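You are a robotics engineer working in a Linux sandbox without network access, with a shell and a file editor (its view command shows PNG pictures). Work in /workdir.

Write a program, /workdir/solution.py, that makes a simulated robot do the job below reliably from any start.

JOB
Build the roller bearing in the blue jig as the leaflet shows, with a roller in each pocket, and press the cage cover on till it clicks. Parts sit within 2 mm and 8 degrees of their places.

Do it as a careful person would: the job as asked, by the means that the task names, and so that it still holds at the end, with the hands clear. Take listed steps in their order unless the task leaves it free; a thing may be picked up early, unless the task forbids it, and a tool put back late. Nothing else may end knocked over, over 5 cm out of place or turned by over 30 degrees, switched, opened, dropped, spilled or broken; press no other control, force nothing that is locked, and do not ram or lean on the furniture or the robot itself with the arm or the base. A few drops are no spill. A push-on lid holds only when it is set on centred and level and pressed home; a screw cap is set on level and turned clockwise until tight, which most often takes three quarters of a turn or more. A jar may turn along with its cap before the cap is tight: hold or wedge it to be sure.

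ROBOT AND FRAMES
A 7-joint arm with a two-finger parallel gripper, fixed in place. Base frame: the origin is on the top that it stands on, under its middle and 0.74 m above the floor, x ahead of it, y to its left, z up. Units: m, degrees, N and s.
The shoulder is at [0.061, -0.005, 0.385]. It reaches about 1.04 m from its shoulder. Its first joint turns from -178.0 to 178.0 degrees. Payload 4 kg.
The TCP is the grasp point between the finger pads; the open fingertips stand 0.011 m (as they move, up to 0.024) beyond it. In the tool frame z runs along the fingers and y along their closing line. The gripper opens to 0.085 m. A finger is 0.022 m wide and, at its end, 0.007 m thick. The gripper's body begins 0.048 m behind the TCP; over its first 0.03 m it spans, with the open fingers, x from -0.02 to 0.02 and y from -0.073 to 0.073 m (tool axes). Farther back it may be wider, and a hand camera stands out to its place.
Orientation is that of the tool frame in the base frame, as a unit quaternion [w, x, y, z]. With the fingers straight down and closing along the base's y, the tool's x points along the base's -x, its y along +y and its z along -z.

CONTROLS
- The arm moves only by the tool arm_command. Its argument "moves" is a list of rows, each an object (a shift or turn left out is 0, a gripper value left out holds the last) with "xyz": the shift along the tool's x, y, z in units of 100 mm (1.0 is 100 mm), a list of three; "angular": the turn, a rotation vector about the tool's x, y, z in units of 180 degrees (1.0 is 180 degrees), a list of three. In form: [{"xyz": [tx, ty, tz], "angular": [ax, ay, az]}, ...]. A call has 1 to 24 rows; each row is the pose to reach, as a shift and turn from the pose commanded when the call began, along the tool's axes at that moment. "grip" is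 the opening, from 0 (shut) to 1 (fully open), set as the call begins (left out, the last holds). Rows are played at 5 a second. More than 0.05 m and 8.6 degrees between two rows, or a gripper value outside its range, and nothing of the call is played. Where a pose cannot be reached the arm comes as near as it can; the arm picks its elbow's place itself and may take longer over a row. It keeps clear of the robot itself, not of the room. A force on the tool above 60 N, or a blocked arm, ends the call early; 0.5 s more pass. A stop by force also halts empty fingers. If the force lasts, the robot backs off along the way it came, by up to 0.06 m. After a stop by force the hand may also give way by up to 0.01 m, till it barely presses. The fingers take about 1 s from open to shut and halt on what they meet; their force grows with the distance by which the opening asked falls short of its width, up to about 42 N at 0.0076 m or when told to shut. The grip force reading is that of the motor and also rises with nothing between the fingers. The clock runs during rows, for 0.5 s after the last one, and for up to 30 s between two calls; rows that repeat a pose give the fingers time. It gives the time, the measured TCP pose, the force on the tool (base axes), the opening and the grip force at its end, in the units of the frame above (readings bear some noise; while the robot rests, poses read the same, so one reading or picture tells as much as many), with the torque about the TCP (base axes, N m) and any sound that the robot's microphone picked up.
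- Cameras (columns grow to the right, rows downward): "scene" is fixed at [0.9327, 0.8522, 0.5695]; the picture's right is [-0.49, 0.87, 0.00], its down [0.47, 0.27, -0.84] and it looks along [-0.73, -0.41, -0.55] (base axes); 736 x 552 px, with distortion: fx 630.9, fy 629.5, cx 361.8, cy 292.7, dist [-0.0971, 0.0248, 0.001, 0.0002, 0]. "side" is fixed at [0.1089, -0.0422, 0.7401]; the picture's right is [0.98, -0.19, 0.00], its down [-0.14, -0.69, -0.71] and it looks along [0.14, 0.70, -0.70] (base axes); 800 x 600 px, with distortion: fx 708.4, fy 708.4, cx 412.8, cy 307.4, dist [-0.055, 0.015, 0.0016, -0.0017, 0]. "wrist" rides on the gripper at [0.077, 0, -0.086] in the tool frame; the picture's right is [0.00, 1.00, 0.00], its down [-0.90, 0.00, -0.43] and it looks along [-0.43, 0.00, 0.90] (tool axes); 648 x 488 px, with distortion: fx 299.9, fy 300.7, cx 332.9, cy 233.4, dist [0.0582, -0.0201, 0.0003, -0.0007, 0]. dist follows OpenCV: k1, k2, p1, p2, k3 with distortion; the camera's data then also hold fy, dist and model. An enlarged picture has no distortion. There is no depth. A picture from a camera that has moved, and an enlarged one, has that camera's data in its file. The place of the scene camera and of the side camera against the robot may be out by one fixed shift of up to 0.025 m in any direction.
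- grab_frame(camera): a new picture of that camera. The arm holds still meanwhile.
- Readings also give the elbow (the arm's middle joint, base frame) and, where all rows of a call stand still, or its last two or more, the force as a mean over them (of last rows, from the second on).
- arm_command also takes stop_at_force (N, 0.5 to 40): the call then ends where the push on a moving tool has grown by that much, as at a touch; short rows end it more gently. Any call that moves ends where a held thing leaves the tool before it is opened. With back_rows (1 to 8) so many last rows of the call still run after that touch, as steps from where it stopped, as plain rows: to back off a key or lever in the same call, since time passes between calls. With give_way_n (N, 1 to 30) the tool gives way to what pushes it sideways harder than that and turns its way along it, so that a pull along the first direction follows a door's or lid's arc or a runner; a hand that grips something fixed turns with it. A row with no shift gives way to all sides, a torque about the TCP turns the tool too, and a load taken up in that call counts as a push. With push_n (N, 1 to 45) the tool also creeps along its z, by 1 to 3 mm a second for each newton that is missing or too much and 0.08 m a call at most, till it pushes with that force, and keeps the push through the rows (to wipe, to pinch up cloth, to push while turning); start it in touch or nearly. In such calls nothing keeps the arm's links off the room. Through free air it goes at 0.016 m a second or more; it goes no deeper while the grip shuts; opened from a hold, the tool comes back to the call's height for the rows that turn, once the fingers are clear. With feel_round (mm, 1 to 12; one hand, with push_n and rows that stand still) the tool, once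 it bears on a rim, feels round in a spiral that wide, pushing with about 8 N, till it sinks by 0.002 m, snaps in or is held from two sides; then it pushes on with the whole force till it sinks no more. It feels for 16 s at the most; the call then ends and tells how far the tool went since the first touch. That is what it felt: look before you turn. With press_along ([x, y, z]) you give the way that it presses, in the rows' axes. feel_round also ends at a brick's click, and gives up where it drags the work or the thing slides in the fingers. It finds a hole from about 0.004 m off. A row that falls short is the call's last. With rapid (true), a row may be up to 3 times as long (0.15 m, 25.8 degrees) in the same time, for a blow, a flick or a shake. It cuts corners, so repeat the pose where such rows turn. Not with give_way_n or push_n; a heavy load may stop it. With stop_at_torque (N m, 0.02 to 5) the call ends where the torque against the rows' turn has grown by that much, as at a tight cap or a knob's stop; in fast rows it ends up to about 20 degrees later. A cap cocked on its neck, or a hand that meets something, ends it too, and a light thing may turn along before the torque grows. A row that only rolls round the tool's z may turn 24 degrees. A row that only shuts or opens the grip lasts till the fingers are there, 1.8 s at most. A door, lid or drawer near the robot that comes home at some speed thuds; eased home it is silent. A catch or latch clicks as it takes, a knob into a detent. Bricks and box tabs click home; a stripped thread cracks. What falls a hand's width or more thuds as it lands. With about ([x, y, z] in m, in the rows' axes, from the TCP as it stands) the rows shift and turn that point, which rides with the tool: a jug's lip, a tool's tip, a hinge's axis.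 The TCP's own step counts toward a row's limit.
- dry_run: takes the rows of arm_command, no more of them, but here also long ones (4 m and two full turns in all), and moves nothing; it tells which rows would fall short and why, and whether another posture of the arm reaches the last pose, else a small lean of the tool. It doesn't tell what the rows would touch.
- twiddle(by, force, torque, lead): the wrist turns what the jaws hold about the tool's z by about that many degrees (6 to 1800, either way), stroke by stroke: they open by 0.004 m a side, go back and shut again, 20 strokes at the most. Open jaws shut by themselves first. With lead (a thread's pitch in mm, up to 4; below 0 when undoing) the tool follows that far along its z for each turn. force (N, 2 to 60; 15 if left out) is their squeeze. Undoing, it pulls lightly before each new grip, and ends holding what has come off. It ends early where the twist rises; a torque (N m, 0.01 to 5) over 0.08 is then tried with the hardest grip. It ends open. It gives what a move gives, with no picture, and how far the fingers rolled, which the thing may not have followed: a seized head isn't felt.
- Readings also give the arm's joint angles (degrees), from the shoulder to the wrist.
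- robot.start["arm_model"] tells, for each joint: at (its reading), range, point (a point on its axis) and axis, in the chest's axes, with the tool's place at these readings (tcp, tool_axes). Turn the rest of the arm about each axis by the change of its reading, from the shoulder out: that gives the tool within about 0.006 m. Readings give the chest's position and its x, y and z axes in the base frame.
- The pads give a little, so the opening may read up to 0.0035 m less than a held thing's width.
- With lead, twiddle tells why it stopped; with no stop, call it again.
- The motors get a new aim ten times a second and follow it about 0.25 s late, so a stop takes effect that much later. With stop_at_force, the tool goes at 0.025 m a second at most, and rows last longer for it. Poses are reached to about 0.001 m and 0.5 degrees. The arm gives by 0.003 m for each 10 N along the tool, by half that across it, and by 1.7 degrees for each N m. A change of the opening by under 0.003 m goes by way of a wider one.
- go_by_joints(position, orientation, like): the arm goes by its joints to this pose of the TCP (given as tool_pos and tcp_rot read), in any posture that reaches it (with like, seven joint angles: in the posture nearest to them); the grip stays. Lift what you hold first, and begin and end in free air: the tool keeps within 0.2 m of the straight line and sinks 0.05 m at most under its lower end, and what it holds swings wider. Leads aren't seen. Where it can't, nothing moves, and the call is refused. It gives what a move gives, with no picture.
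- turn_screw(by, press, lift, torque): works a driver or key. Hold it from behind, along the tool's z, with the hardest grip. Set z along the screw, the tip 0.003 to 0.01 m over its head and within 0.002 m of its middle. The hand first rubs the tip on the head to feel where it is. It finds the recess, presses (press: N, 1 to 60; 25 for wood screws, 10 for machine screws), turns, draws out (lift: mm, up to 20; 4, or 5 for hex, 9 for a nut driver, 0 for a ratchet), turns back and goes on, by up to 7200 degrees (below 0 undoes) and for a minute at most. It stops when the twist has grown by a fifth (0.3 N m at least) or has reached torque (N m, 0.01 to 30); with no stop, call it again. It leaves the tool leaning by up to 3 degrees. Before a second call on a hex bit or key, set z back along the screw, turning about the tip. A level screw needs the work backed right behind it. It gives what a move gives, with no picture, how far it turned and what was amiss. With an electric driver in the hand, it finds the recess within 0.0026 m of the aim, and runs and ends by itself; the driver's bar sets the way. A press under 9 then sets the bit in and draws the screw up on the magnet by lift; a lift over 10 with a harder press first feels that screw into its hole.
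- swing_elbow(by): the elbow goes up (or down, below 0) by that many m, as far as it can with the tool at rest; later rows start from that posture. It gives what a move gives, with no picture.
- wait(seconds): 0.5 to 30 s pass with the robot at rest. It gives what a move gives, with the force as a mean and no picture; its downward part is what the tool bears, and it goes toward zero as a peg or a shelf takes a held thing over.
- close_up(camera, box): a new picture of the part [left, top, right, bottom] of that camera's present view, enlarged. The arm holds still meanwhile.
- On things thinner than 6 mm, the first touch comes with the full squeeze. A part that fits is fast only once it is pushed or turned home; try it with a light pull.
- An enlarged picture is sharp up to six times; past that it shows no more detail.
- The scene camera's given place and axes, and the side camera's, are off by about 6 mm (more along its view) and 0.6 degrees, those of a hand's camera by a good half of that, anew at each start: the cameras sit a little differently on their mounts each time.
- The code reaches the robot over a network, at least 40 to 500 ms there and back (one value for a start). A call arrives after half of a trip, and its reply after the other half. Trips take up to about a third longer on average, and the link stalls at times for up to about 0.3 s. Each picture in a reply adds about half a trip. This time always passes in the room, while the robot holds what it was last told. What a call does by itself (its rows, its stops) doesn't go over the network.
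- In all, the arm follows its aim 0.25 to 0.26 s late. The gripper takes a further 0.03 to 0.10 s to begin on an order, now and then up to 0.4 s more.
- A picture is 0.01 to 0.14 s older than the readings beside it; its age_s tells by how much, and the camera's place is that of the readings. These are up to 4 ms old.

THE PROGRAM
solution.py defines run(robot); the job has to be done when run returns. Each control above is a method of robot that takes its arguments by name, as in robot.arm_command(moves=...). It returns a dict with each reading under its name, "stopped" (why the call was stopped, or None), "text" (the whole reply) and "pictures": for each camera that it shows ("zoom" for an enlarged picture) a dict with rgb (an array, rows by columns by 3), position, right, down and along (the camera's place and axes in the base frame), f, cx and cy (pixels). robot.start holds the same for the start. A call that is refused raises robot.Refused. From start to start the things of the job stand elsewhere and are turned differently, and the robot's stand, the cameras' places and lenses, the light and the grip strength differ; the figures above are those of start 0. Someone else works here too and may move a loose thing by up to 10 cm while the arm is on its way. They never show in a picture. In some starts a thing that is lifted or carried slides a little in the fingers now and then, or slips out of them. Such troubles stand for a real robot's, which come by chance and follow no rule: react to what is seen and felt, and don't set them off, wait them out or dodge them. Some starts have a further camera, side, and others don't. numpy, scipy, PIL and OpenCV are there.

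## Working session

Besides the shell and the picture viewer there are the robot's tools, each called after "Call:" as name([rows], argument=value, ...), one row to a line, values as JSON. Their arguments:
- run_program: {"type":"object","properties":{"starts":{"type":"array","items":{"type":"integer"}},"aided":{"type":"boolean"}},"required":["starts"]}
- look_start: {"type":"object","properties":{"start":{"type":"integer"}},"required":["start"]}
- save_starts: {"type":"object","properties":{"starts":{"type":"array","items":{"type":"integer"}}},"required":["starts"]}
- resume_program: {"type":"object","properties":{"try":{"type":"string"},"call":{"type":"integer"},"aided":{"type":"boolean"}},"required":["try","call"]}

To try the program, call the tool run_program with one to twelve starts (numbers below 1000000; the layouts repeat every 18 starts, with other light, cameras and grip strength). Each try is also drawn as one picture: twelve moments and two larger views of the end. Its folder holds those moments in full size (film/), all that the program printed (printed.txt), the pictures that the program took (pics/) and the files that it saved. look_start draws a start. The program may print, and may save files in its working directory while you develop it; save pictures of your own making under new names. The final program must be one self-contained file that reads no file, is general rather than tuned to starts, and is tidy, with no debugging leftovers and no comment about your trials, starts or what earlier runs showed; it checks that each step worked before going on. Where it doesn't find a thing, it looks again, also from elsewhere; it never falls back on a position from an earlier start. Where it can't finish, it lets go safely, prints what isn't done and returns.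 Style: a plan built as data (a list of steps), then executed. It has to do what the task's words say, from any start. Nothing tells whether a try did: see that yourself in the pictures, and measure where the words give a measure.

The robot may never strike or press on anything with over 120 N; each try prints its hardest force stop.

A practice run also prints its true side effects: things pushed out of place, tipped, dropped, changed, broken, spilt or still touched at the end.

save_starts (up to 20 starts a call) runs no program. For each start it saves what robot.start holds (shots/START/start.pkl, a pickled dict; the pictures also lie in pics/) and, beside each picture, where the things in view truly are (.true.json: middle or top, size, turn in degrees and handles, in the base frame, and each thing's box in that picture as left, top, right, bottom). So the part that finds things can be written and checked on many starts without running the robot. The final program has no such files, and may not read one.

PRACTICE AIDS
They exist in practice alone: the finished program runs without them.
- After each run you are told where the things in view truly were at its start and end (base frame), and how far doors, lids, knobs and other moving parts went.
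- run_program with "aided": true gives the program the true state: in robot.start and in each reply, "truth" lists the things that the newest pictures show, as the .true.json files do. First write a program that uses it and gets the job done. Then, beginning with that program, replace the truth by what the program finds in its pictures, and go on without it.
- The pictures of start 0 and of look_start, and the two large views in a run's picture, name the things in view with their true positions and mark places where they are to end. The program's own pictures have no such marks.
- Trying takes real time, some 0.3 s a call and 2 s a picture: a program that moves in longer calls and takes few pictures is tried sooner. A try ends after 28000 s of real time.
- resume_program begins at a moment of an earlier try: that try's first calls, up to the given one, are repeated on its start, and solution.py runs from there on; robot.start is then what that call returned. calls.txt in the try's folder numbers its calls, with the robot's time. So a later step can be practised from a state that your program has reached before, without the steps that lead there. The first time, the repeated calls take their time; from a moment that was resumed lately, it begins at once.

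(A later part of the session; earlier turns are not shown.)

```bash
cd /workdir && cat dev/c_jig.py dev/d_bench.py
```

```text
# ---------------------------------------------------------------- the jig

JIG_MARKS = np.array([[0, 0, 24.8], [64, 44, 10.6], [-64, 44, 10.6], [-64, -44, 10.6], [64, -44, 10.6]]) * MM
MARK_RADII = np.array([12.8, 5.7, 5.7, 5.7, 5.7]) * MM


def blueness(rgb):
    return (rgb[..., 2] - rgb[..., 0]) / (rgb[..., 2] + rgb[..., 0] + 30)


def blue_plates(view):
    """Blue patches about as large as the jig, each with how far its size is off."""
    step = 2 * MM
    grid = level_grid(10 * MM * Z, 0.95, step)
    colours, seen = view.sample(grid)
    blue = blueness(colours)
    plates = []
    for level in (0.2, 0.28, 0.36):
        mask = seen & (blue > np.median(blue[seen]) + level)
        mask = cv2.morphologyEx(mask.astype(np.uint8), cv2.MORPH_OPEN, np.ones((3, 3), np.uint8))
        for outline in cv2.findContours(mask, cv2.RETR_EXTERNAL, cv2.CHAIN_APPROX_SIMPLE)[0]:
            (column, row), sides, angle = cv2.minAreaRect(outline)
            if min(sides) * step < 0.06:
                continue
            misfit = np.abs(np.log(np.sort(sides)[::-1] * step / JIG.sides)).sum()
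            misfit += 1 - cv2.contourArea(outline) / np.prod(sides)
            centre = at_height(grid[0, 0] + step * (column * X + row * Y), 0.0)
            plates.append((misfit, standing(JIG, centre, (angle + 90 * (sides[0] < sides[1])) * DEG)))
    return sorted((plate for plate in plates if plate[0] < 0.9), key=lambda plate: plate[0])


def find_mark(view, point, radius):
    """The pixel at the middle of a bolt head or the peg: a patch near the point that is not blue."""
    step = 0.2 * MM
    grid = level_grid(point, radius + 14 * MM, step)
    colours, seen = view.sample(grid)
    blue = blueness(cv2.GaussianBlur(colours, (0, 0), 1.0))
    plate = np.percentile(blue, 75)
    solid = cv2.morphologyEx((blue < 0.5 * plate).astype(np.uint8), cv2.MORPH_OPEN,
                             cv2.getStructuringElement(cv2.MORPH_ELLIPSE, (21, 21)))
    count, labels = cv2.connectedComponents(solid)
    found = []
    for label in range(1, count):
        patch = labels == label
        middle = grid[patch].mean(0)
        size = np.sqrt(patch.sum() / np.pi) * step
        whole = seen[patch].all() and patch[1:-1, 1:-1].sum() == patch.sum()
        if whole and abs(size / radius - 1) < 0.2 and apart(grid[patch], middle).max() < 1.3 * size:
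            found.append(middle)
    return view.project(min(found, key=lambda middle: apart(middle, point))) if found else None


def calibrate(camera, views, jig):
    """Corrects the camera's mount and the views by the jig's five marks; returns the jig."""
    sightings = []
    for view in views:
        peg = find_mark(view, jig.place(JIG_MARKS[0]), MARK_RADII[0])
        shift = 0 if peg is None else view.on_plane(peg, JIG_MARKS[0, 2]) - jig.place(JIG_MARKS[0])
        for mark, radius in zip(JIG_MARKS, MARK_RADII):
            pixel = find_mark(view, jig.place(mark) + shift, radius)
            if pixel is not None:
                sightings.append((view, mark, (pixel - view.centre) / view.focal))
    if len(sightings) < 2 * len(views):
        raise Trouble("the jig's peg and bolts were not seen")

    def moved(change):
        return replace(jig, centre=jig.centre + at_height(change[6:8], 0.0), axes=turn(change[8] * Z) @ jig.axes)

    def errors(change):
        misses = []
        for view, mark, flat in sightings:
            local = ((moved(change).place(mark) - view.position) @ view.axes - change[:3]) @ turn(change[3:6])
            misses.append((local[:2] - flat * local[2]) / (0.15 * MM))
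        return np.concatenate([*misses, change[:3] / (4 * MM), change[3:6] / (0.5 * DEG)])

    fit = least_squares(errors, np.zeros(9), loss="soft_l1", x_scale=MM)
    fit = least_squares(errors, fit.x, loss="cauchy", f_scale=1.5, x_scale=MM)
    debug("calib", len(sightings), fit.x[:3] / MM, fit.x[3:6] / DEG, np.median(np.abs(fit.fun)) * 0.15, moved(fit.x).centre / MM, bearing_of(moved(fit.x).axes[:, 0]) / DEG)
    if np.median(np.abs(fit.fun)) > 2.5:
        raise Trouble("the views of the jig do not agree")
    camera.offset = camera.offset + camera.mount @ fit.x[:3]
    camera.mount = camera.mount @ turn(fit.x[3:6])
    return moved(fit.x)


# ---------------------------------------------------------------- what is where on the bench

WORK_RADIUS = 0.58     # how far from the jig parts are looked for
STAND_RADIUS = 0.22    # how far the robot's own stand reaches
# How each kind is looked for: the map, the height at which it is read, and the score of a clear sighting.
SEARCHES = ((OUTER_RING, face_map, 28 * MM, 0.35),
            (CAGE, ring_map, 10 * MM, 0.36), (CAGE, patch_map, 25 * MM, 0.6),
            (ROLLER, face_map, 20 * MM, 0.48), (ROLLER, patch_map, 12 * MM, 0.55),
            (INNER_RING, face_map, 33 * MM, 0.32), (INNER_RING, patch_map, 28 * MM, 0.6),
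            (COVER, face_map, 6 * MM, 0.26))


def tall_points(views):
    """Points on whatever stands higher than the parts, such as the leaflet."""
    sift, matcher = cv2.SIFT_create(contrastThreshold=0.015), cv2.BFMatcher()
    features = []
    for view in views:
        grey = cv2.cvtColor(view.rgb.astype(np.uint8), cv2.COLOR_RGB2GRAY)
        keys, codes = sift.detectAndCompute(grey, (view.valid > 0.99).astype(np.uint8))
        if len(keys) > 2:
            features.append((view.position, view.rays(np.array([key.pt for key in keys])), codes))
    points = [np.empty((0, 3))]
    for (eye, rays, codes), (other_eye, other_rays, other_codes) in combinations(features, 2):
        base = other_eye - eye
        if norm(base) > 0.15:
            continue
        pairs = np.array([(best.queryIdx, best.trainIdx) for best, second in matcher.knnMatch(codes, other_codes, 2)
                          if best.distance < 0.85 * second.distance], int).reshape(-1, 2)
        a, b = rays[pairs[:, 0]], other_rays[pairs[:, 1]]
        across = np.cross(a, b)
        depth = np.sum(np.cross(base, b) * across, 1) / np.maximum(norm(across) ** 2, 1e-9)
        good = (np.abs(unit(across) @ base) < 1.5 * MM) & (norm(across) > 0.08) & (depth > 0.1) & (depth < 0.9)
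        points.append((eye + depth[:, None] * a)[good])
    points = np.vstack(points)
    points = points[(points[:, 2] > 68 * MM) & (points[:, 2] < 0.3)]
    points = np.unique(np.round(points / (6 * MM)), axis=0) * 6 * MM
    return points[cKDTree(points).query_ball_point(points, 35 * MM, return_length=True) > 3]


def find_slab(views, kind, centre, half, step=2 * MM):
    """The best match for a pale rectangular thing that lies on the bench."""
    grid = level_grid(at_height(centre, kind.height), half + kind.radius, step).astype(np.float32)
    field, count = 0, 0.5
    for view in views:
        colours, seen = view.sample(grid)
        field, count = field + edge_field(colours, kind) * seen, count + seen
    field = field / count
    near = apart(grid, centre) <= half
    offsets, normals, _ = face_edges(kind)
    found = []
    for yaw in np.arange(0, 180, 2.5) * DEG:
        score = correlate(field, offsets @ turn(-yaw * Z), (normals @ turn(-yaw * Z)).T, step) * near
        foot = at_height(grid.reshape(-1, 3)[score.argmax()], 0.0).astype(float)
        found.append(replace(standing(kind, foot, yaw), match=score.max()))
    best = max(found, key=lambda slab: slab.match)
    return replace(refine(views, best, (2, 2, 0, 0, 0, 2), windows=(4, 3, 2)), match=best.match)


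def surface(thing):
    """Points all over a thing."""
    kind = thing.kind
    heights = np.arange(kind.height, 0, -4 * MM)[:, None, None] * Z
    if kind.sides:
        x, y = (np.linspace(-side / 2, side / 2, int(side / (3 * MM)) + 2) for side in kind.sides)
        top = x[:, None, None] * X + y[None, :, None] * Y
        rim = np.vstack([top[0], top[-1], top[:, 0], top[:, -1]])
        top = top[::2, ::2]
    else:
        rim = kind.radius * spokes(int(kind.radius / (0.5 * MM)) + 6)
        top = np.arange(0, 1, 5 * MM / kind.radius)[:, None, None] * rim[::2]
    return thing.place(np.vstack([(rim + heights).reshape(-1, 3), top.reshape(-1, 3) + kind.height * Z]))


class Bench:
    """The jig, the wooden stands, the parts sighted round them and the parts fitted so far."""

    def __init__(self, jig):
        self.jig = jig
        self.centre = jig.foot
        self.yaw = bearing_of(jig.axes[:, 0])
        self.fittings = [standing(NEST, self.centre)]
        self.fittings += [standing(BOLT, at_height(jig.place(mark), 0.0)) for mark in JIG_MARKS[1:]]
        self.stands, self.sighted, self.fitted = [], [], []
        self.cage = standing(CAGE, at_height(self.centre, CAGE.seat), self.yaw)
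        self.tall = np.empty((0, 3))
        self.ground = [self.centre]
        self.surveys = 0

    @property
    def middle(self):
        return np.mean([thing.centre for thing in [self.jig, *self.stands[:1]]], 0)

    @property
    def backdrop(self):
        """The tall points that are not on the robot's own stand."""
        return self.tall[norm(self.tall[:, :2]) > STAND_RADIUS]

    def survey(self, views):
        """Renews all sightings; a sighting's match is above 1 where it is clear."""
        self.surveys += 1
        tall = tall_points(views)
        self.tall = np.vstack([self.tall, tall[self.jig.beside(tall) > 0]])
        for view, point in product(views, self.backdrop):
            if view.pixel_size(point) > 0.2 * MM:
                view.hide(point + 20 * MM * spokes(8) @ view.axes.T)
        board = find_slab(views, BOARD, self.centre, WORK_RADIUS)
        self.stands = [board] if board.match > 0.35 else []
        covers = peaks(views, face_map, COVER, at_height(self.centre, RIB.height + COVER.height), WORK_RADIUS)
        blocks = [find_slab(views, BLOCK, point, 15 * MM) for _, point in covers[:5]]
        block = max(blocks, key=lambda slab: slab.match, default=None)
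        debug("board", board.centre / MM, bearing_of(board.axes[:, 0]) / DEG, board.match, [(round(b.match, 2), b.centre[:2] / MM, round(bearing_of(b.axes[:, 0]) / DEG)) for b in blocks[:2]], len(self.tall))
        if block and block.match > 0.22:
            ribs = [standing(RIB, block.place(side * 15 * MM * X), bearing_of(block.axes[:, 0])) for side in (-1, 1)]
            self.stands += [block, *ribs]
        sightings = []
        for (kind, scorer, height, clear), support in product(SEARCHES, [None, self.jig, *self.stands]):
            middle, half, level = ((support.centre, support.kind.radius + kind.radius, support.kind.height)
                                   if support else (self.centre, WORK_RADIUS, 0.0))
            for score, point in peaks(views, scorer, kind, at_height(middle, level + height), half)[:25]:
                if score > 0.55 * clear and (support is None or support.beside(point) < 0.5 * kind.radius):
                    sightings.append(replace(standing(kind, at_height(point, level)), match=score / clear))
        self.sighted = []
        for part in sorted(sightings, key=lambda part: -part.match - (part.kind is CAGE and part.match > 1)):
            if self.is_new(part) and self.is_open(part.centre):
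                self.sighted.append(part)
        self.ground += [part.centre for part in self.sighted if part.match > 1.2] + [s.centre for s in self.stands]
        self.sighted = [part for part in self.sighted if apart(np.array(self.ground), part.centre).min() < 0.25]

    def is_new(self, part):
        """Whether a sighting is not explained by something already known."""
        known = self.fittings + [p for p in self.sighted if p.match > 1 or p.kind is part.kind]
        return all(thing.beside(part.centre) > 0.7 * part.kind.radius for thing in known)

    def is_open(self, point):
        """Whether nothing tall stands at the point or between it and the jig."""
        way = np.linspace(self.centre, point, 20)[4:, None]
        return np.sum(apart(self.backdrop, way).min(0) < 35 * MM) < 4 and norm(point[:2]) > 0.7 * STAND_RADIUS

    def levels(self, point, reach):
        """The heights on which a thing within reach of the point could stand."""
        return sorted({0.0} | {s.kind.height for s in [self.jig, *self.stands] if s.beside(point) < reach})

    def settled(self, part):
        """The part, brought exactly onto the level on which it seems to rest."""
        gaps = np.array(self.levels(part.centre, part.kind.radius)) + part.half_height - part.centre[2]
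        return replace(part, centre=part.centre + min(gaps, key=abs) * Z) if min(abs(gaps)) < 1.5 * MM else part

    def obstacles(self, point, radius):
        """Points on the low things round the point, thinned out with the distance."""
        things = [self.jig, *self.fittings, *self.stands, *self.fitted]
        things += [part for part in self.sighted if part.match > 1]
        points = np.vstack([surface(thing) for thing in things])
        distance = apart(points, point)
        return points[(distance < radius + 25 * MM) | ((distance < 0.22) & (np.arange(len(points)) % 4 == 0))]

    def room(self, obstacles, position, axes, width):
        """How far the hand at this pose stays off the obstacles; zero near the bench, its far side or anything tall."""
        def distance(points, boxes):
            local = (points - position) @ axes
            outside = np.maximum(boxes[:, :1] - local, local - boxes[:, 1:])
            return norm(np.maximum(outside, 0)).min(initial=1.0)

        boxes = np.vstack([hand_boxes(width)[:2], hand_boxes(min(width + GAP, FULL_OPENING))])
        wrist = position + boxes[-1, 0, 2] * axes[:, 2]
        if (lowest_point(boxes, position, axes) < 0 or lowest_point(boxes[6:], position, axes) < 8 * MM
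                or abs((wrist - self.centre) @ self.jig.axes[:, 1]) > 0.38 or distance(self.tall, boxes) < 25 * MM):
            return 0.0
        # The hand comes down under a force guard, so it needs less room below than at its sides.
        return distance(obstacles - 2.5 * MM * Z, boxes) if distance(obstacles, boxes) > 0.4 * MM else 0.0

    def clearings(self):
        """Spots on the bench between the jig and the things seen on it, each with the room round it."""
        ends = np.array(self.ground) * [1, 1, 0]
        spots = np.vstack([np.linspace(a, b, 7) for a, b in product(ends, ends)])
        spots = np.unique(np.round(spots / (15 * MM)), axis=0) * 15 * MM
        things = [self.jig, *self.stands, *(part for part in self.sighted if part.match > 0.8)]
        return spots, np.min([thing.beside(spots) for thing in things], 0)


# ---------------------------------------------------------------- grips

STEEP_TILTS = np.array([46, 50, 54, -37, -40, -44]) * DEG


@dataclass
class Grip:
    """A way to take a part, with the fingers closing level."""
    cost: float
    width: float
    yaw: float
    tilt: float
    low: float     # height of the fingers' lowest corner over the part's middle
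    ahead: float   # how far that corner lies beyond the part's middle, the way the fingers point

    def pose(self, part):
        axes = tool_axes(self.yaw, self.tilt)
        way = 1 if self.tilt >= 0 else -1
        corner = part.centre + self.low * Z + way * self.ahead * heading(self.yaw)
        return corner - axes @ [-way * FINGER_HALF_WIDTH, 0, fingertip(self.width)], axes


def pad_middle(tilt, height):
    """How far beyond its lowest corner the middle of a tilted pad lies, at this height over that corner."""
    slope = max(np.tan(abs(tilt)), 1e-6)
    return (min(height / slope, 2 * FINGER_HALF_WIDTH / np.cos(tilt) - height * slope) - height * slope) / 2


def righting_grips(part):
    """Grips of a lying part, tilted so far and so near one end that it can be swung upright and set down."""
    kind, along = part.kind, bearing_of(part.axis)
    low = -min(kind.radius - 0.8 * MM, 13 * MM)
    for yaw, tilt in product((along, along + np.pi), STEEP_TILTS):
        if not kind.back or tool_axes(yaw, tilt)[:, 2] @ part.axis < 0:
            ahead = kind.height / 2 - 2 * MM - 2 * FINGER_HALF_WIDTH * np.cos(tilt)
            yield Grip(abs(wrap(tilt - 50 * DEG, 90 * DEG)), 2 * kind.radius, yaw, tilt, low, min(ahead, 0))


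def grips(part):
    """All ways to take the part; those that need no second grip cost least."""
    kind, width = part.kind, 2 * part.kind.radius
    tilts = np.arange(-45, 56, 5) * DEG
    offsets = np.array([0, -2.5, 2.5, -5, 5, -7, 7] if kind is ROLLER else [0]) * MM
    if part.lying:
        yield from righting_grips(part)
        along, low = bearing_of(part.axis), -min(kind.radius - 0.8 * MM, 13 * MM)
        for quarter, tilt, offset in product(range(0, 4, 1 if kind is ROLLER else 2), tilts, offsets):
            yield Grip(6 + abs(tilt) + abs(offset) / (5 * MM), kind.height if quarter % 2 else width,
                       along + quarter * 90 * DEG, tilt, low, offset - pad_middle(tilt, -low))
        return
    yaws = np.arange(0, 2 * np.pi, POCKET_ANGLE if kind is CAGE and not part.inverted else 7.5 * DEG)
    for yaw, tilt, offset in product(yaws + bearing_of(part.axes[:, 0]), [*tilts, *STEEP_TILTS], offsets):
        askew = abs(part.axis @ heading(yaw + 90 * DEG))
        bite = min(kind.bite + 16 * MM * abs(np.sin(tilt)), max(kind.height - MM, 11 * MM)) + askew * kind.radius
        cost = 2 * (tilt != 0) + 8 * tilt ** 2 + abs(offset) / (5 * MM) + 25 * askew
        if part.inverted:
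            # It is turned over in two swings, by way of lying on its side.
            cost = abs(wrap(tilt - 50 * DEG, 90 * DEG)) + 25 * askew if tilt in STEEP_TILTS else cost + 6
        for extra, depth in ((0, bite), (3, min(0.6 * bite, kind.height - 0.9 * MM))):
            behind = min(pad_middle(tilt, 0.7 * depth), 0.2 * depth / max(np.tan(abs(tilt)), 1e-6))
            yield Grip(cost + extra, width, yaw, tilt, kind.height / 2 - depth, offset - behind)
```

```bash
cd /workdir && cat dev/e_task.py dev/z_dev.py dev/exp2.txt; cat build.sh tr.sh sq.sh dev/ed.py
```

```text
# ---------------------------------------------------------------- the work

LOOKOUT = 0.32        # height of the TCP for views of the whole bench
CRUISE = 0.11         # height of the TCP on the way from one thing to the next
STANDOFF = 45 * MM    # from here the hand goes straight in along its fingers
SQUEEZE = 8 * MM
# Views of the jig for the calibration: roll and tilt in degrees, distance and sideways shift.
JIG_VIEWS = ((0, 0, 0.2, 0.1), (0, 0, 0.13, -0.1), (90, 0, 0.13, 0.08), (90, 0, 0.045, 0), (30, -15, 0.085, -0.05),
             (-30, 22, 0.1, 0.06), (-90, 0, 0.045, 0), (-90, 0, 0.13, -0.08))


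class Fitter:
    """Carries out the steps of the plan."""

    def __init__(self, robot):
        self.robot = robot
        self.arm = Arm(robot)
        self.camera = HandCamera(self.arm)
        self.bench = None
        self.held = None      # the part in the fingers, in the tool frame
        self.width = 0.0      # its width between them
        self.source = None    # the tool pose at which it was taken
        self.offered = None   # the step whose part has been brought over the jig
        self.setbacks = []    # sightings, once for each time that they have been followed in vain

    # ---- looking

    def overview(self, point, side=0.0):
        arm = self.arm
        azimuth = arm.azimuth(point)
        # The wrist stays well out from the shoulder; near things are seen past the side of the fingers.
        distance = np.clip(apart(point, arm.shoulder), 0.36, 0.9)
        axes = tool_axes(azimuth, 12 * DEG) if distance > 0.46 else tool_axes(azimuth + 90 * DEG)
        position, axes = arm.leaned(at_height(arm.shoulder, 0.0) + distance * heading(azimuth), axes, LOOKOUT)
        pose = arm.leaned(at_height(position + side * axes[:, 1], LOOKOUT), axes)
        arm.travel(*pose, LOOKOUT, opening=FULL_OPENING, exact=False)
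        return self.camera.whole()

    def look_twice(self, point, radius, ahead, sides):
        """Enlarged pictures of the point from two places; shifts count towards the jig."""
        arm = self.arm
        position, axes = arm.leaned(point, tool_axes(arm.azimuth(point)), ahead)
        across = axes[:, 1] * np.copysign(1, axes[:, 1] @ (self.bench.centre - point))
        views = []
        for side in sides:
            arm.travel(*arm.leaned(position + side * across, axes), CRUISE, opening=FULL_OPENING, exact=False)
            views.append(self.camera.close_up(point, radius))
        return views

    def find_jig(self):
        arm = self.arm
        plates = [plate for picture in self.robot.start["pictures"].values() for plate in blue_plates(View(picture))]
        spots = [jig.foot for _, jig in sorted(plates, key=lambda plate: plate[0])[:1]]
        spots += [arm.shoulder + 0.45 * heading(arm.azimuth(arm.aim) + by * DEG) for by in (0, 40, -40)]
        for spot in spots:
            plates = blue_plates(self.overview(spot))
            if plates and plates[0][0] < 0.3:
                break
        else:
            raise Trouble("no blue jig is in view")
        jig, views = plates[0][1], []
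        for roll, tilt, ahead, side in JIG_VIEWS:
            axes = tool_axes(arm.azimuth(jig.foot) + roll * DEG, tilt * DEG)
            arm.move(arm.leaned(at_height(jig.foot, 20 * MM) + side * axes[:, 1], axes, ahead))
            views.append(self.camera.close_up(at_height(jig.foot, 10 * MM), 95 * MM))
            tag(kind='calib', jig=(jig.foot, bearing_of(jig.axes[:, 0])))
        self.bench = Bench(calibrate(self.camera, views, jig))

    def survey(self):
        bench = self.bench
        outward = self.arm.azimuth(bench.centre)
        along = heading(outward + wrap(bench.yaw - outward, np.pi))
        # Each survey looks from other places than the one before.
        ring = 0.27 * spokes(6) @ turn((25 * DEG * bench.surveys - outward) * Z)
        spots = [bench.centre, bench.centre + 0.42 * along, *(bench.centre + ring)]
        views = []
        for spot, side in product(spots, (-0.03, 0.03)):
            views.append(self.overview(spot, side))
            tag(kind='survey', jig=(bench.centre, bench.yaw))
        self.arm.move(self.arm.leaned(at_height(bench.centre, LOOKOUT), tool_axes(outward)), exact=False)
        bench.survey(views)
        debug("sighted", [(p.kind.name, round(float(p.match), 2), (p.foot / MM).round().tolist()) for p in bench.sighted[:18]])

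    def examine(self, sighting):
        """Measures a sighted part from close by; None if no such part is there."""
        kind, reach = sighting.kind, 15 * MM
        views = self.look_twice(sighting.centre, kind.radius + 2 * reach, 0.1, (0.06, 0.0))
        grounds = [at_height(sighting.centre, level) for level in self.bench.levels(sighting.centre, reach)]
        part = recognise(views, kind, grounds, reach)
        tag(kind='examine', sighting=(kind.name, grounds))
        debug("examined", part)
        return part if part.match > RECOGNISED else None

    def find(self, kind):
        """The part of this kind that is next to be taken."""
        bench = self.bench

        def promise(sighting):
            failures = sum(other.kind is kind and apart(other.centre, sighting.centre) < 15 * MM
                           for other in self.setbacks)
            return min(sighting.match, 1.2) - apart(sighting.centre, bench.middle) - 0.15 * failures

        for sighting in sorted((part for part in bench.sighted if part.kind is kind), key=promise)[:-3:-1]:
            self.setbacks.append(sighting)
            part = self.examine(sighting)
            if part:
                bench.sighted = [other for other in bench.sighted
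                                 if other is not sighting and part.beside(other.centre) > 0]
                return part
            self.setbacks += [sighting] * 3
        raise Trouble(f"no {kind.name} was found")

    # ---- taking and setting down

    def choose(self, choices, obstacles):
        """Of (cost, poses, width, result) choices, the result that is cheapest, within reach and clear."""
        arm, best, lowest = self.arm, None, np.inf
        choices = [(cost + 0.3 * abs(arm.roll(*poses[0])), poses, *rest) for cost, poses, *rest in choices
                   if arm.overreach(*poses[0]) == 0]
        for cost, poses, width, result in sorted(choices, key=lambda choice: choice[0]):
            if cost >= lowest:
                break
            way = [(position - back * axes[:, 2], axes)
                   for position, axes in poses for back in (STANDOFF, 0.3 * STANDOFF, 0.0)]
            if not all(arm.reaches(*pose) for pose in way):
                continue
            room = min(self.bench.room(obstacles, *pose, width) for pose in way)
            cost += 2.5 * max(4 - room / MM, 0)
            if room > MM and cost < lowest and arm.admits(*poses[0]):
                best, lowest = result, cost
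        debug("chosen", lowest, best)
        return best

    def take(self, part):
        """Grips the part and lifts it."""
        arm, bench, kind = self.arm, self.bench, part.kind
        choices = [(grip.cost, [grip.pose(bench.settled(part))], grip.width, grip) for grip in grips(part)]
        grip = self.choose(choices, bench.obstacles(part.centre, kind.radius))
        if grip is None:
            raise Trouble(f"the hand cannot get at the {kind.name}")
        position, axes = grip.pose(part)
        arm.travel(position - STANDOFF * axes[:, 2], axes, CRUISE, opening=grip.width + GAP)
        part = measure([self.camera.close_up(part.centre, kind.radius + 15 * MM)], part)
        debug("last look", part)
        if part.match < 0.7 * RECOGNISED:
            raise Trouble(f"the {kind.name} is no longer where it was")
        position, _ = self.source = grip.pose(bench.settled(part))
        arm.creep(position, step=3 * MM)
        if norm(arm.position - position) > 3 * MM:
            raise Trouble(f"the fingers met something beside the {kind.name}")
        self.width = grip.width
        arm.grip(grip.width - SQUEEZE)
        self.held = part.relative_to(arm.position, arm.axes)
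        debug("gripped", arm.opening / MM, arm.reply["grip_force"], (arm.position - position) / MM, self.held.centre / MM, arm.reply["force"])
        if not self.holding():
            raise Trouble(f"the fingers missed the {kind.name}")
        part = replace(part, centre=part.centre - self.held.centre[1] * arm.axes[:, 1])
        seen = measure([self.camera.close_up(part.centre, kind.radius + 12 * MM)], part)
        debug("in grip", seen)
        self.held = (seen if seen.match > RECOGNISED else part).relative_to(arm.position, arm.axes)
        tag(kind='hand', held=(kind.name, self.held.centre, self.held.axes))
        lifted = arm.aim + 6 * MM * Z
        arm.move(arm.leaned(lifted, axes), arm.leaned(lifted - 0.7 * STANDOFF * axes[:, 2], axes), step=10 * MM)

    def holding(self):
        return self.held is not None and -4.5 * MM < self.arm.opening - self.width < 2 * MM

    def measure_held(self):
        """Measures the part anew in the fingers, where it may have slid down; tells whether it is made out."""
        arm, kind = self.arm, self.held.kind
        if not self.holding():
            raise Trouble(f"the {kind.name} has left the fingers")
        part = self.held.carried(arm.position, arm.axes)
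        view = self.camera.close_up(part.centre, kind.radius + 14 * MM)
        tag(kind='hand', held=(kind.name, self.held.centre, self.held.axes))
        fits = []
        for drop, pivot in product(range(0, 10, 1), [0] if kind is ROLLER else [0, -6, 6]):
            guess = Part(kind, part.centre - drop * MM * Z, turn(pivot * DEG * arm.axes[:, 1]) @ part.axes)
            fit = refine([view], guess, GRIPPED)
            fits.append((fit.match - 0.02 * norm(fit.centre - part.centre) / MM, fit))
        fit = max(fits, key=lambda scored: scored[0])[1]
        debug("held", arm.opening / MM, self.held.centre / MM, (fit.centre - part.centre) / MM, fit)
        if fit.match > RECOGNISED:
            self.held = fit.relative_to(arm.position, arm.axes)
        return fit.match > RECOGNISED

    def can_stand(self):
        """Whether the held part's underside can be turned to the bench."""
        along = self.held.axis[2]
        return (-along if self.held.kind.back else abs(along)) > np.cos(58 * DEG)

    def resting_pose(self, ground, yaw):
        """The tool pose at which the held part stands on this point or, if it cannot stand, lies there."""
        held = self.held
        if self.can_stand() or abs(held.axis[2]) > np.cos(32 * DEG):
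            down, height = held.axis * np.sign(held.axis[2]), held.kind.height / 2
        else:
            down, height = unit(Z - held.axis * held.axis[2]), held.kind.radius
        axes = tool_axes(yaw) @ turn(swing(down, Z))
        return ground + height * Z - axes @ held.centre, axes

    def release(self):
        """Opens the fingers a little and draws them back."""
        self.arm.grip(max(self.width, self.arm.opening) + GAP)
        self.held = None
        self.arm.back_off(STANDOFF)

    def parking_choices(self):
        """Free spots for the held part from which the next grip can be made."""
        arm, kind = self.arm, self.held.kind
        for spot, room in zip(*self.bench.clearings()):
            if room < kind.radius + 22 * MM or not 0.3 < apart(spot, arm.shoulder) < 0.66:
                continue
            cost = 2 * apart(spot, arm.aim) + 60 * max(kind.radius + 45 * MM - room, 0)
            for yaw in arm.azimuth(spot) + np.arange(-90, 91, 45) * DEG:
                pose = self.resting_pose(spot, yaw)
                part = self.held.carried(*pose)
                if not part.lying:
                    yield cost, [pose], self.width, (spot, yaw)
                for grip in righting_grips(part) if part.lying else ():
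                    yield cost + 10 * grip.cost, [pose, grip.pose(part)], self.width, (spot, yaw)

    def park(self):
        """Sets the held part down where it can be gripped better; returns it as a sighting."""
        arm, bench, kind = self.arm, self.bench, self.held.kind
        choice = self.choose(self.parking_choices(), bench.obstacles(bench.centre, WORK_RADIUS))
        if choice is None:
            raise Trouble(f"there is no free spot for the {kind.name}")
        spot, yaw = choice
        arm.travel(*arm.leaned(*self.resting_pose(spot + 38 * MM * Z, yaw)), CRUISE)
        self.measure_held()
        arm.feel(self.resting_pose(spot + 3 * MM * Z, yaw)[0], step=3 * MM)
        arm.feel(self.resting_pose(spot - 4 * MM * Z, yaw)[0], step=0.6 * MM, force=2.5)
        part = self.held.carried(arm.position, arm.axes)
        debug("parked", part, spot / MM)
        if part.centre[2] - part.half_height > 8 * MM:
            bench.sighted.append(replace(standing(kind, spot), match=2.0))
            raise Trouble(f"something is in the way under the {kind.name}")
        self.release()
        return part

    def put_back(self):
        """Sets the held part down where it was taken."""
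        position, axes = self.source
        self.arm.travel(position - STANDOFF * axes[:, 2], axes, CRUISE)
        self.arm.feel(position)
        self.release()

    def fetch(self, kind):
        """Takes such a part, setting it down and gripping it anew until it is held by its top."""
        part = self.find(kind)
        for _ in range(5):
            self.take(part)
            if not part.lying and self.can_stand() and self.shortfall() < kind.sink:
                return
            part = self.examine(self.park())
            if part is None:
                raise Trouble(f"the {kind.name} is not where it was set down")
        raise Trouble(f"the {kind.name} cannot be gripped by its top")

    # ---- fitting

    def shortfall(self):
        """How far over its seat the held part still is when the fingers are down on the rim."""
        kind = self.held.kind
        position, axes = self.resting_pose(kind.seat * Z, 0.0)
        rim = NEST.height if kind is OUTER_RING else OUTER_RING.seat + OUTER_RING.height
        return rim + 0.5 * MM - lowest_point(hand_boxes(self.width)[:2], position, axes)

    def insert(self, seat, mouth):
        """Lowers the held part into the mouth, brings it over its seat and lets go."""
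        arm, bench, kind = self.arm, self.bench, seat.kind
        top = max(thing.centre[2] + thing.half_height for thing in bench.fittings + bench.fitted)

        def pose(yaw, place, height):
            if kind is CAGE:
                axes = self.resting_pose(place, yaw)[1]
                yaw += wrap(bench.yaw - bearing_of(axes @ self.held.axes[:, 0]), POCKET_ANGLE)
            return self.resting_pose(at_height(place, height), yaw)

        # A pocket forgives more along its radius, which is the way that the camera judges worse.
        yaws = bearing_of(seat.centre - bench.centre) + np.arange(0, 360, 180 if kind is ROLLER else 30) * DEG
        heights = kind.seat + max(self.shortfall(), 0.0) + 4 * MM, top + 15 * MM
        choices = [(0.0, [pose(yaw, mouth, height) for height in heights], self.width, yaw) for yaw in yaws]
        yaw = self.choose(choices, bench.obstacles(mouth, kind.radius))
        if yaw is None:
            raise Trouble(f"the hand cannot bring the {kind.name} to its seat")
        arm.travel(*pose(yaw, mouth, top + 15 * MM), CRUISE)
        if not self.measure_held():
            raise Trouble(f"the {kind.name} is not made out in the fingers")
        arm.move(pose(yaw, mouth, top + 4 * MM), step=6 * MM)
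        depth = kind.seat + max(self.shortfall(), 0.0)
        *stages, entered = (pose(yaw, mouth, max(height, depth + 2 * MM))[0]
                            for height in (top + 2 * MM, top - 2.5 * MM, depth))
        if all(arm.creep(stage, force=5) for stage in stages):
            debug("over", (arm.position - stages[-1]) / MM)
            arm.feel(entered, force=5)
        debug("lowered", (arm.position - entered) / MM, arm.reply["force"], (depth - kind.seat) / MM)
        if arm.position[2] > entered[2] + 2.5 * MM and self.holding():
            arm.push_down(8, feel_round=2.5, press_along=(-arm.aim_axes[2]).tolist())
            debug("felt round", (arm.position - entered) / MM, arm.reply["force"])
        if arm.position[2] > entered[2] + 2.5 * MM:
            raise Trouble(f"the {kind.name} does not go in")
        # A roller that is in its pocket takes the cage along, back into line with the jig.
        above = pose(yaw, seat.centre, depth + 1.5 * MM)[0]
        if apart(arm.position, above) > MM:
            arm.aim = arm.position
            arm.feel(above, step=MM, force=10)
        arm.feel(above - 2.5 * MM * Z, force=5)
        debug("down", (arm.position - above) / MM, arm.reply["force"])
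        self.release()

    def inspect(self, seat):
        """Looks whether the part sits in its seat, and how the cage is turned."""
        bench, kind = self.bench, seat.kind
        views = self.look_twice(at_height(bench.centre, 45 * MM), 46 * MM, 65 * MM, (-0.05, 0.05))
        if kind in (CAGE, ROLLER):
            foot = at_height(bench.centre, CAGE.seat)
            guesses = [standing(CAGE, foot, bench.yaw + by * DEG) for by in range(-21, 22, 3)]
            cage = measure(views, slide(views, guesses, 3 * MM), FREE)
            debug("inspect", cage, (cage.centre - bench.centre) / MM)
            if cage.match > RECOGNISED:
                bench.cage = cage
        part = cage if kind is CAGE else measure(views, slide(views, [seat], 6 * MM), FREE)
        proud = part.centre[2] + part.half_height - kind.seat - kind.height
        debug("inspect", part, (part.centre - seat.centre) / MM, proud / MM)
        return part.match > RECOGNISED and -3 * MM < proud < (3.5 if kind is COVER else 2) * MM

    def press(self, seat, force, **options):
        """Presses on a part's top with the fingertips; tells whether that is at its proper height."""
        arm, kind = self.arm, seat.kind
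        opening = 2 * kind.face[0] + 1.5 * MM
        home = seat.foot + (kind.height + fingertip(opening)) * Z
        arm.travel(home + 25 * MM * Z, tool_axes(arm.azimuth(home)), CRUISE, opening=opening)
        arm.feel(home - 2 * MM * Z, step=MM)
        debug("touch", (arm.position[2] - home[2]) / MM, arm.sounds)
        if -1.5 * MM < arm.position[2] - home[2] < 10 * MM:
            arm.push_down(force, **options)
        proud = arm.position[2] - home[2]
        debug("pressed", force, proud / MM, arm.sounds)
        # The robot may take the parting of fingers and part for a slip and end this move early.
        arm.play(arm.path([(arm.aim + STANDOFF * Z, arm.aim_axes)], 8 * MM))
        arm.back_off(STANDOFF)
        return abs(proud) < 1.2 * MM

    def fit(self, kind, pocket=0):
        """Brings one part into its seat."""
        bench = self.bench
        offset = PITCH_RADIUS * heading(pocket * POCKET_ANGLE) if kind is ROLLER else np.zeros(3)
        seat = standing(kind, bench.jig.place(offset + kind.seat * Z), bench.yaw)
        if self.offered != (kind, pocket) or not self.inspect(seat):
            self.fetch(kind)
            self.offered = kind, pocket
            self.insert(seat, bench.cage.place(offset) if kind is ROLLER else seat.foot)
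            if not self.inspect(seat):
                self.press(seat, 8, feel_round=2)
                if not self.inspect(seat):
                    raise Trouble(f"the {kind.name} does not sit in its place")
        bench.fitted.append(seat)

    def press_cover(self):
        """Presses harder and harder until the cover has clicked."""
        for force in (15, 30, 45):
            home = self.press(self.bench.fitted[-1], force)
            if home and any(word in sound for sound in self.arm.sounds for word in ("click", "snap")):
                return
        raise Trouble("the cover does not click")

    def let_go(self):
        """Frees the hand after an attempt that failed."""
        if self.held and not self.holding():
            self.release()
        elif self.arm.aim[2] < CRUISE - 10 * MM:
            self.arm.back_off(STANDOFF)
        if self.held:
            try:
                self.park()
            except Trouble:
                self.put_back() if self.holding() else self.release()

    def start_afresh(self):
        self.let_go()
        if self.bench and self.bench.surveys:
            self.survey()

    def withdraw(self):
        self.let_go()
        self.arm.move(self.arm.leaned(at_height(self.arm.aim, 0.25), self.arm.aim_axes), exact=False)


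# ---------------------------------------------------------------- the plan

@dataclass(frozen=True)
class Step:
    name: str
    action: Callable
    arguments: tuple = ()
    attempts: int = 6


PLAN = [
    Step("find the jig", Fitter.find_jig, attempts=3),
    Step("find the parts", Fitter.survey, attempts=3),
    Step("set the outer ring in the jig", Fitter.fit, (OUTER_RING,)),
    Step("set the cage in the outer ring", Fitter.fit, (CAGE,)),
    *(Step(f"put a roller in pocket {pocket + 1}", Fitter.fit, (ROLLER, pocket)) for pocket in range(POCKETS)),
    Step("set the inner ring between the rollers", Fitter.fit, (INNER_RING,)),
    Step("lay the cover on the cage", Fitter.fit, (COVER,)),
    Step("press the cover on till it clicks", Fitter.press_cover, attempts=2),
    Step("take the hand clear", Fitter.withdraw, attempts=3),
]


def carry_out(step, fitter):
    """Tries a step until it has worked; tells whether it has."""
    for attempt in range(step.attempts):
        try:
            debug("STEP", step.name, attempt)
            if attempt:
                fitter.start_afresh()
            step.action(fitter, *step.arguments)
            return True
        except (Trouble, fitter.robot.Refused) as trouble:
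            debug("TROUBLE", trouble)
            print(f"{step.name}: {trouble}")
    return False


def run(robot):
    fitter = Fitter(robot)
    for index, step in enumerate(PLAN):
        if not carry_out(step, fitter):
            carry_out(PLAN[-1], fitter)
            print("Not done: " + "; ".join(rest.name for rest in PLAN[index:-1] or [step]))
            return
    print("The bearing is built.")

# ---- development only
import pickle, traceback
np.set_printoptions(suppress=True, linewidth=200, precision=2)
_LOG = []
_VIEWS = []
_N = [0, 0]
_NM = {'outer ring': 'outer ring', 'cage': 'brass cage', 'roller': 'steel roller', 'inner ring': 'inner ring', 'cage cover': 'bronze cage cover'}
def _fmt(x):
    if isinstance(x, (float, np.floating)): return f"{x:.2f}"
    if isinstance(x, Part):
        s = f"<{x.kind.name} {x.centre / MM} " + (f"lying {bearing_of(x.axis) / DEG:.1f}" if x.lying else f"tilt {norm(x.axis[:2]) / DEG:.1f}") + (f" yaw {bearing_of(x.axes[:, 0]) / DEG % 45:.1f}" if x.kind is CAGE else "") + f" m {x.match:.2f}"
        T = [t for t in (_VIEWS[-1].get('truth') or []) if t['name'] == _NM.get(x.kind.name)]
        if T:
            t = min(T, key=lambda t: norm(np.array(t['centre']) - x.centre))
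            s += f" err {((x.centre - t['centre']) / MM).round(1)}" + (f" tyaw {t['yaw'] % 45:.1f}" if x.kind is CAGE else "") + (f" ttilt {t['tilt']}" if t['tilt'] else "")
        return s + ">"
    return str(x)
def debug(*a):
    _LOG.append(f"[{_N[0]}|v{len(_VIEWS)}] " + " ".join(_fmt(x) for x in a).replace('np.float64', '').replace('array', ''))
def tag(**k):
    _VIEWS[-1].update(k)
class Rec:
    def __init__(s, robot):
        s.r = robot; s.start = robot.start; s.Refused = robot.Refused; s.log = [('start', {}, s.strip(robot.start))]
    def strip(s, r):
        d = dict(r); d['pictures'] = {c: {k: v for k, v in p.items() if k != 'rgb'} for c, p in (r.get('pictures') or {}).items()}; return d
    def __getattr__(s, n):
        f = getattr(s.r, n)
        def g(**k):
            r = f(**k); s.log.append((n, k, s.strip(r))); _N[0] += 1
            for c, p in s.log[-1][2]['pictures'].items():
                _VIEWS.append(dict(picture=p, call=_N[0], truth=r.get('truth'), camera=k.get('camera')))
            if n == 'dry_run' and 'every row is in reach' not in r['text']: debug('DRY', r['text'][:300])
            if n in ('arm_command', 'wait', 'go_by_joints'):
                extra = r['text'].split('chest axes')[1].split('\n')[1:]
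                extra += [l for l in r['text'].split('chest axes')[0].split('\n') if l.split(':')[0] not in ('time_s','tool_pos','tcp_rot','force','mean force','wrist_torque','grip_width','grip_force','joint angles','elbow',"joints allow a turn about the tool's z of",'chest position','')]
                extra = [e[:40] if 'as much as was asked' in e else e for e in extra]
                if extra: debug('  reply:', extra, r['tool_pos'], r['force'])
            return r
        return g
_placed = HandCamera.placed
def _placed2(self, picture):
    v = _placed(self, picture)
    if picture is not self.lens:
        _VIEWS[-1].update(tp=self.arm.position, tR=self.arm.axes, opening=self.arm.opening, offset=self.offset, mount=self.mount)
    return v
HandCamera.placed = _placed2
_run = run
def run(robot):
    robot = Rec(robot)
    try:
        _run(robot)
    except Exception:
        debug(traceback.format_exc()); print(traceback.format_exc()[-600:])
    finally:
        pickle.dump(robot.log, open('log.pkl', 'wb')); pickle.dump(_VIEWS, open('views.pkl', 'wb'))
        open('debug.txt', 'w').write('\n'.join(_LOG) + '\n')

def run(robot):
    f = Fitter(robot); arm = f.arm
    rng = np.random.default_rng(int(abs(robot.start['tool_pos'][0] * 1e4 + robot.start['joint angles'][0] * 10)))
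    for step in PLAN[:4]:
        if not carry_out(replace(step, attempts=3), f): return
    b = f.bench; strays = 0
    skip = rng.integers(0, 6)
    for k, step in enumerate(PLAN[4:12]):
        if k < skip:
            carry_out(replace(step, attempts=2), f); continue
        try:
            seat = standing(ROLLER, b.jig.place(PITCH_RADIUS * heading(k * POCKET_ANGLE) + ROLLER.seat * Z))
            f.fetch(ROLLER)
            off = np.array([*rng.normal(0, 1.8, 2), rng.uniform(12, 28) + 24]) * MM
            arm.travel(*f.resting_pose(seat.foot + off, arm.azimuth(seat.foot)), CRUISE)
            f.release(); debug('DROP', k, off / MM)
            if f.inspect(seat):
                b.fitted.append(seat); continue
            for ahead, sides in ((0.09, (-0.05, 0.0, 0.05)),):
                f.look_twice(at_height(b.centre, 40 * MM), 60 * MM, ahead, sides)
            tag(kind='stray', pocket=k, jig=(b.centre, b.yaw), fitted=[p.centre for p in b.fitted])
            if any(t['name'] == 'steel roller' and apart(np.array(t['centre']), b.centre) < 0.05 and abs(t['centre'][2] - 0.034) + abs(apart(np.array(t['centre']), b.centre) - .026) > 0.003 for t in _VIEWS[-1]['truth']): strays += 1
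            if strays >= 2: return
        except Trouble as e:
            debug('TROUBLE', e); f.start_afresh()
cd /workdir; cat dev/a_core.py dev/b_parts.py dev/c_jig.py dev/d_bench.py dev/e_task.py dev/z_dev.py > solution.py; python3 -B -c "import solution"
# usage: tr.sh run before after width
for d in $1; do echo "== $d"; grep -v "sighted\|\] board\|STEP" $d/debug.txt | grep -B${2:-3} -A${3:-0} "TROUBLE\|Traceback" | sed 's/Grip(cost=([0-9.]*), //; s/\(\.[0-9][0-9][0-9]\)[0-9]*/\1/g; s/; the commanded pose is now the measured one//; s/  */ /g' | cut -c1-${4:-200} | head -${5:-40}; done
sed 's/Grip(cost=([0-9.e-]*), //; s/\(\.[0-9][0-9][0-9]\)[0-9]*/\1/g; s/; the commanded pose is now the measured one//; s/  */ /g' | cut -c1-${1:-170}
def sub(f,a,b,n=1):
    f='/workdir/dev/'+f; s=open(f).read(); assert s.count(a)>=1,(f,a); open(f,'w').write(s.replace(a,b) if n==0 else s.replace(a,b,n))
```

```bash
cd /workdir && cat /tmp/t11.py; cat dev/off.py; ls runs | tail -30; cat dev/stat.py; ls start0/pics
```

```text
import sys,time; sys.path.insert(0,'dev')
from off import *
from multiprocessing import Pool
sol_off.VERB[0]=False; cv2.setNumThreads(1)
def job(a):
    r,i=a; L=load(r); d=L[i]; c,y=d['jig']; V=[mk(x) for x in L[i-2:i+1]]
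    for v in V:
        for p in d['fitted'][2:]: v.hide(p+10*MM*Z+7.5*MM*spokes(16))
    S=[t for t in d['truth'] if t['name']=='steel roller']
    t0=time.time(); p=recognise(V,ROLLER,[at_height(c,z*MM) for z in range(26,50,3)],.04)
    t=min(S,key=lambda t:norm(p.centre-t['centre']))
    print(r,d['n'],round(time.time()-t0),(p.centre-t['centre'])/MM,round(np.degrees(np.arccos(abs(p.axis[2])))),t['tilt'],round(p.match,2),flush=True)
    im=np.ascontiguousarray(V[1].rgb.astype(np.uint8))
    for q in V[1].project(edges_of(p,V[1])[0]): cv2.circle(im,tuple(int(x) for x in q),1,(255,0,0),-1)
    return im[44:444,124:524]
J=[(r[5:],i) for r in sorted(glob.glob('runs/012_*')) for i,d in enumerate(load(r[5:])) if d.get('kind')=='stray']
mont(Pool(4).map(job,J),6,w=260)
import sys,pickle,glob,os
import numpy as np, cv2
src=''.join(open(f).read() for f in sorted(glob.glob('/workdir/dev/[a-y]_*.py')))
open('/tmp/sol_off.py','w').write(src+'\nVERB=[True]\ndef debug(*a):\n    if VERB[0]: print(*a)\ndef tag(**k): pass\n')
sys.path.insert(0,'/tmp'); sys.dont_write_bytecode=True
from sol_off import *
import sol_off
np.set_printoptions(suppress=True,linewidth=200,precision=2)
def load(run):
    run='/workdir/runs/'+run
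    V=pickle.load(open(run+'/views.pkl','rb'))
    F=sorted([f for f in glob.glob(run+'/pics/*.png') if '/000_' not in f],key=lambda f:int(f.split('/')[-1].split('_')[0]))
    F=F[len(F)-len(V):]
    for i,(v,f) in enumerate(zip(V,F)): v['file']=f; v['n']=i+1; v['run']=run.split('/')[-1]
    return V
class FA: pass
def fcam(d,ref=None):
    ref=ref or d
    c=HandCamera.__new__(HandCamera); a=FA(); a.position=d['tp']; a.axes=d['tR']; a.opening=d['opening']; c.arm=a; c.offset=ref['offset']; c.mount=ref['mount']; return c
def mk(d,ref=None):
    p=dict(d['picture']); p['rgb']=cv2.imread(d['file'])[:,:,::-1].copy()
    if 'tp' not in d: return View(p)
    return fcam(d,ref).placed(p)
def mont(ims,cols,out='/tmp/a.png',w=None):
    ims=[np.clip(i,0,255).astype(np.uint8) for i in ims]
    ims=[np.dstack([i]*3) if i.ndim==2 else i for i in ims]
    h0,w0=ims[0].shape[:2]; w=w or w0
    ims=[cv2.resize(i,(w,h0*w//w0),interpolation=cv2.INTER_AREA) for i in ims]
    while len(ims)%cols: ims.append(ims[0]*0)
    cv2.imwrite(out,np.vstack([np.hstack(ims[i:i+cols]) for i in range(0,len(ims),cols)])[:,:,::-1])
def label(im,t,s=0.6):
    im=np.ascontiguousarray(np.clip(im,0,255).astype(np.uint8)); cv2.putText(im,t,(3,int(28*s)),0,s,(255,255,0),1 if s<0.9 else 2); return im
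008_start3
008_start4
008_start7
008_start8
009_start2
009_start3
010_start13
010_start16
010_start22
010_start23
010_start24
010_start27
010_start28
010_start30
010_start31
010_start34
010_start35
010_start9
011_start13
011_start18
011_start22
011_start24
012_start18
012_start19
012_start20
012_start21
012_start24
012_start25
012_start26
012_start33
import sys,re,glob,numpy as np
np.set_printoptions(suppress=True,precision=1,linewidth=200)
import warnings; warnings.simplefilter("ignore")
for d in sorted(glob.glob(f'/workdir/runs/{sys.argv[1]}_*')):
    T=open(d+'/debug.txt').read()
    v=lambda pat:np.array([[float(x) for x in m.split()] for m in re.findall(pat,T)]).reshape(-1,3)
    g=v(r'gripped \S+ \S+ \[([^\]]*)\]'); o=v(r'\] over \[([^\]]*)\]'); h=v(r'\] held \S+ \[[^\]]*\] \[([^\]]*)\]')
    print(d.split('/')[-1],'grip',g.std(0),'over',o.std(0),'round',T.count('felt round'),'press8',T.count('pressed 8'),'slides',[round(x,1) for x in h[:,2] if x<-1],'SHORT',T.count('SHORT'),'DRY',T.count('DRY'),'reach',T.count('out of reach, appr'), re.findall(r'touch (\S+)',T))
000_scene.json
000_scene.png
000_side.json
000_side.png
000_wrist.json
000_wrist.png
```

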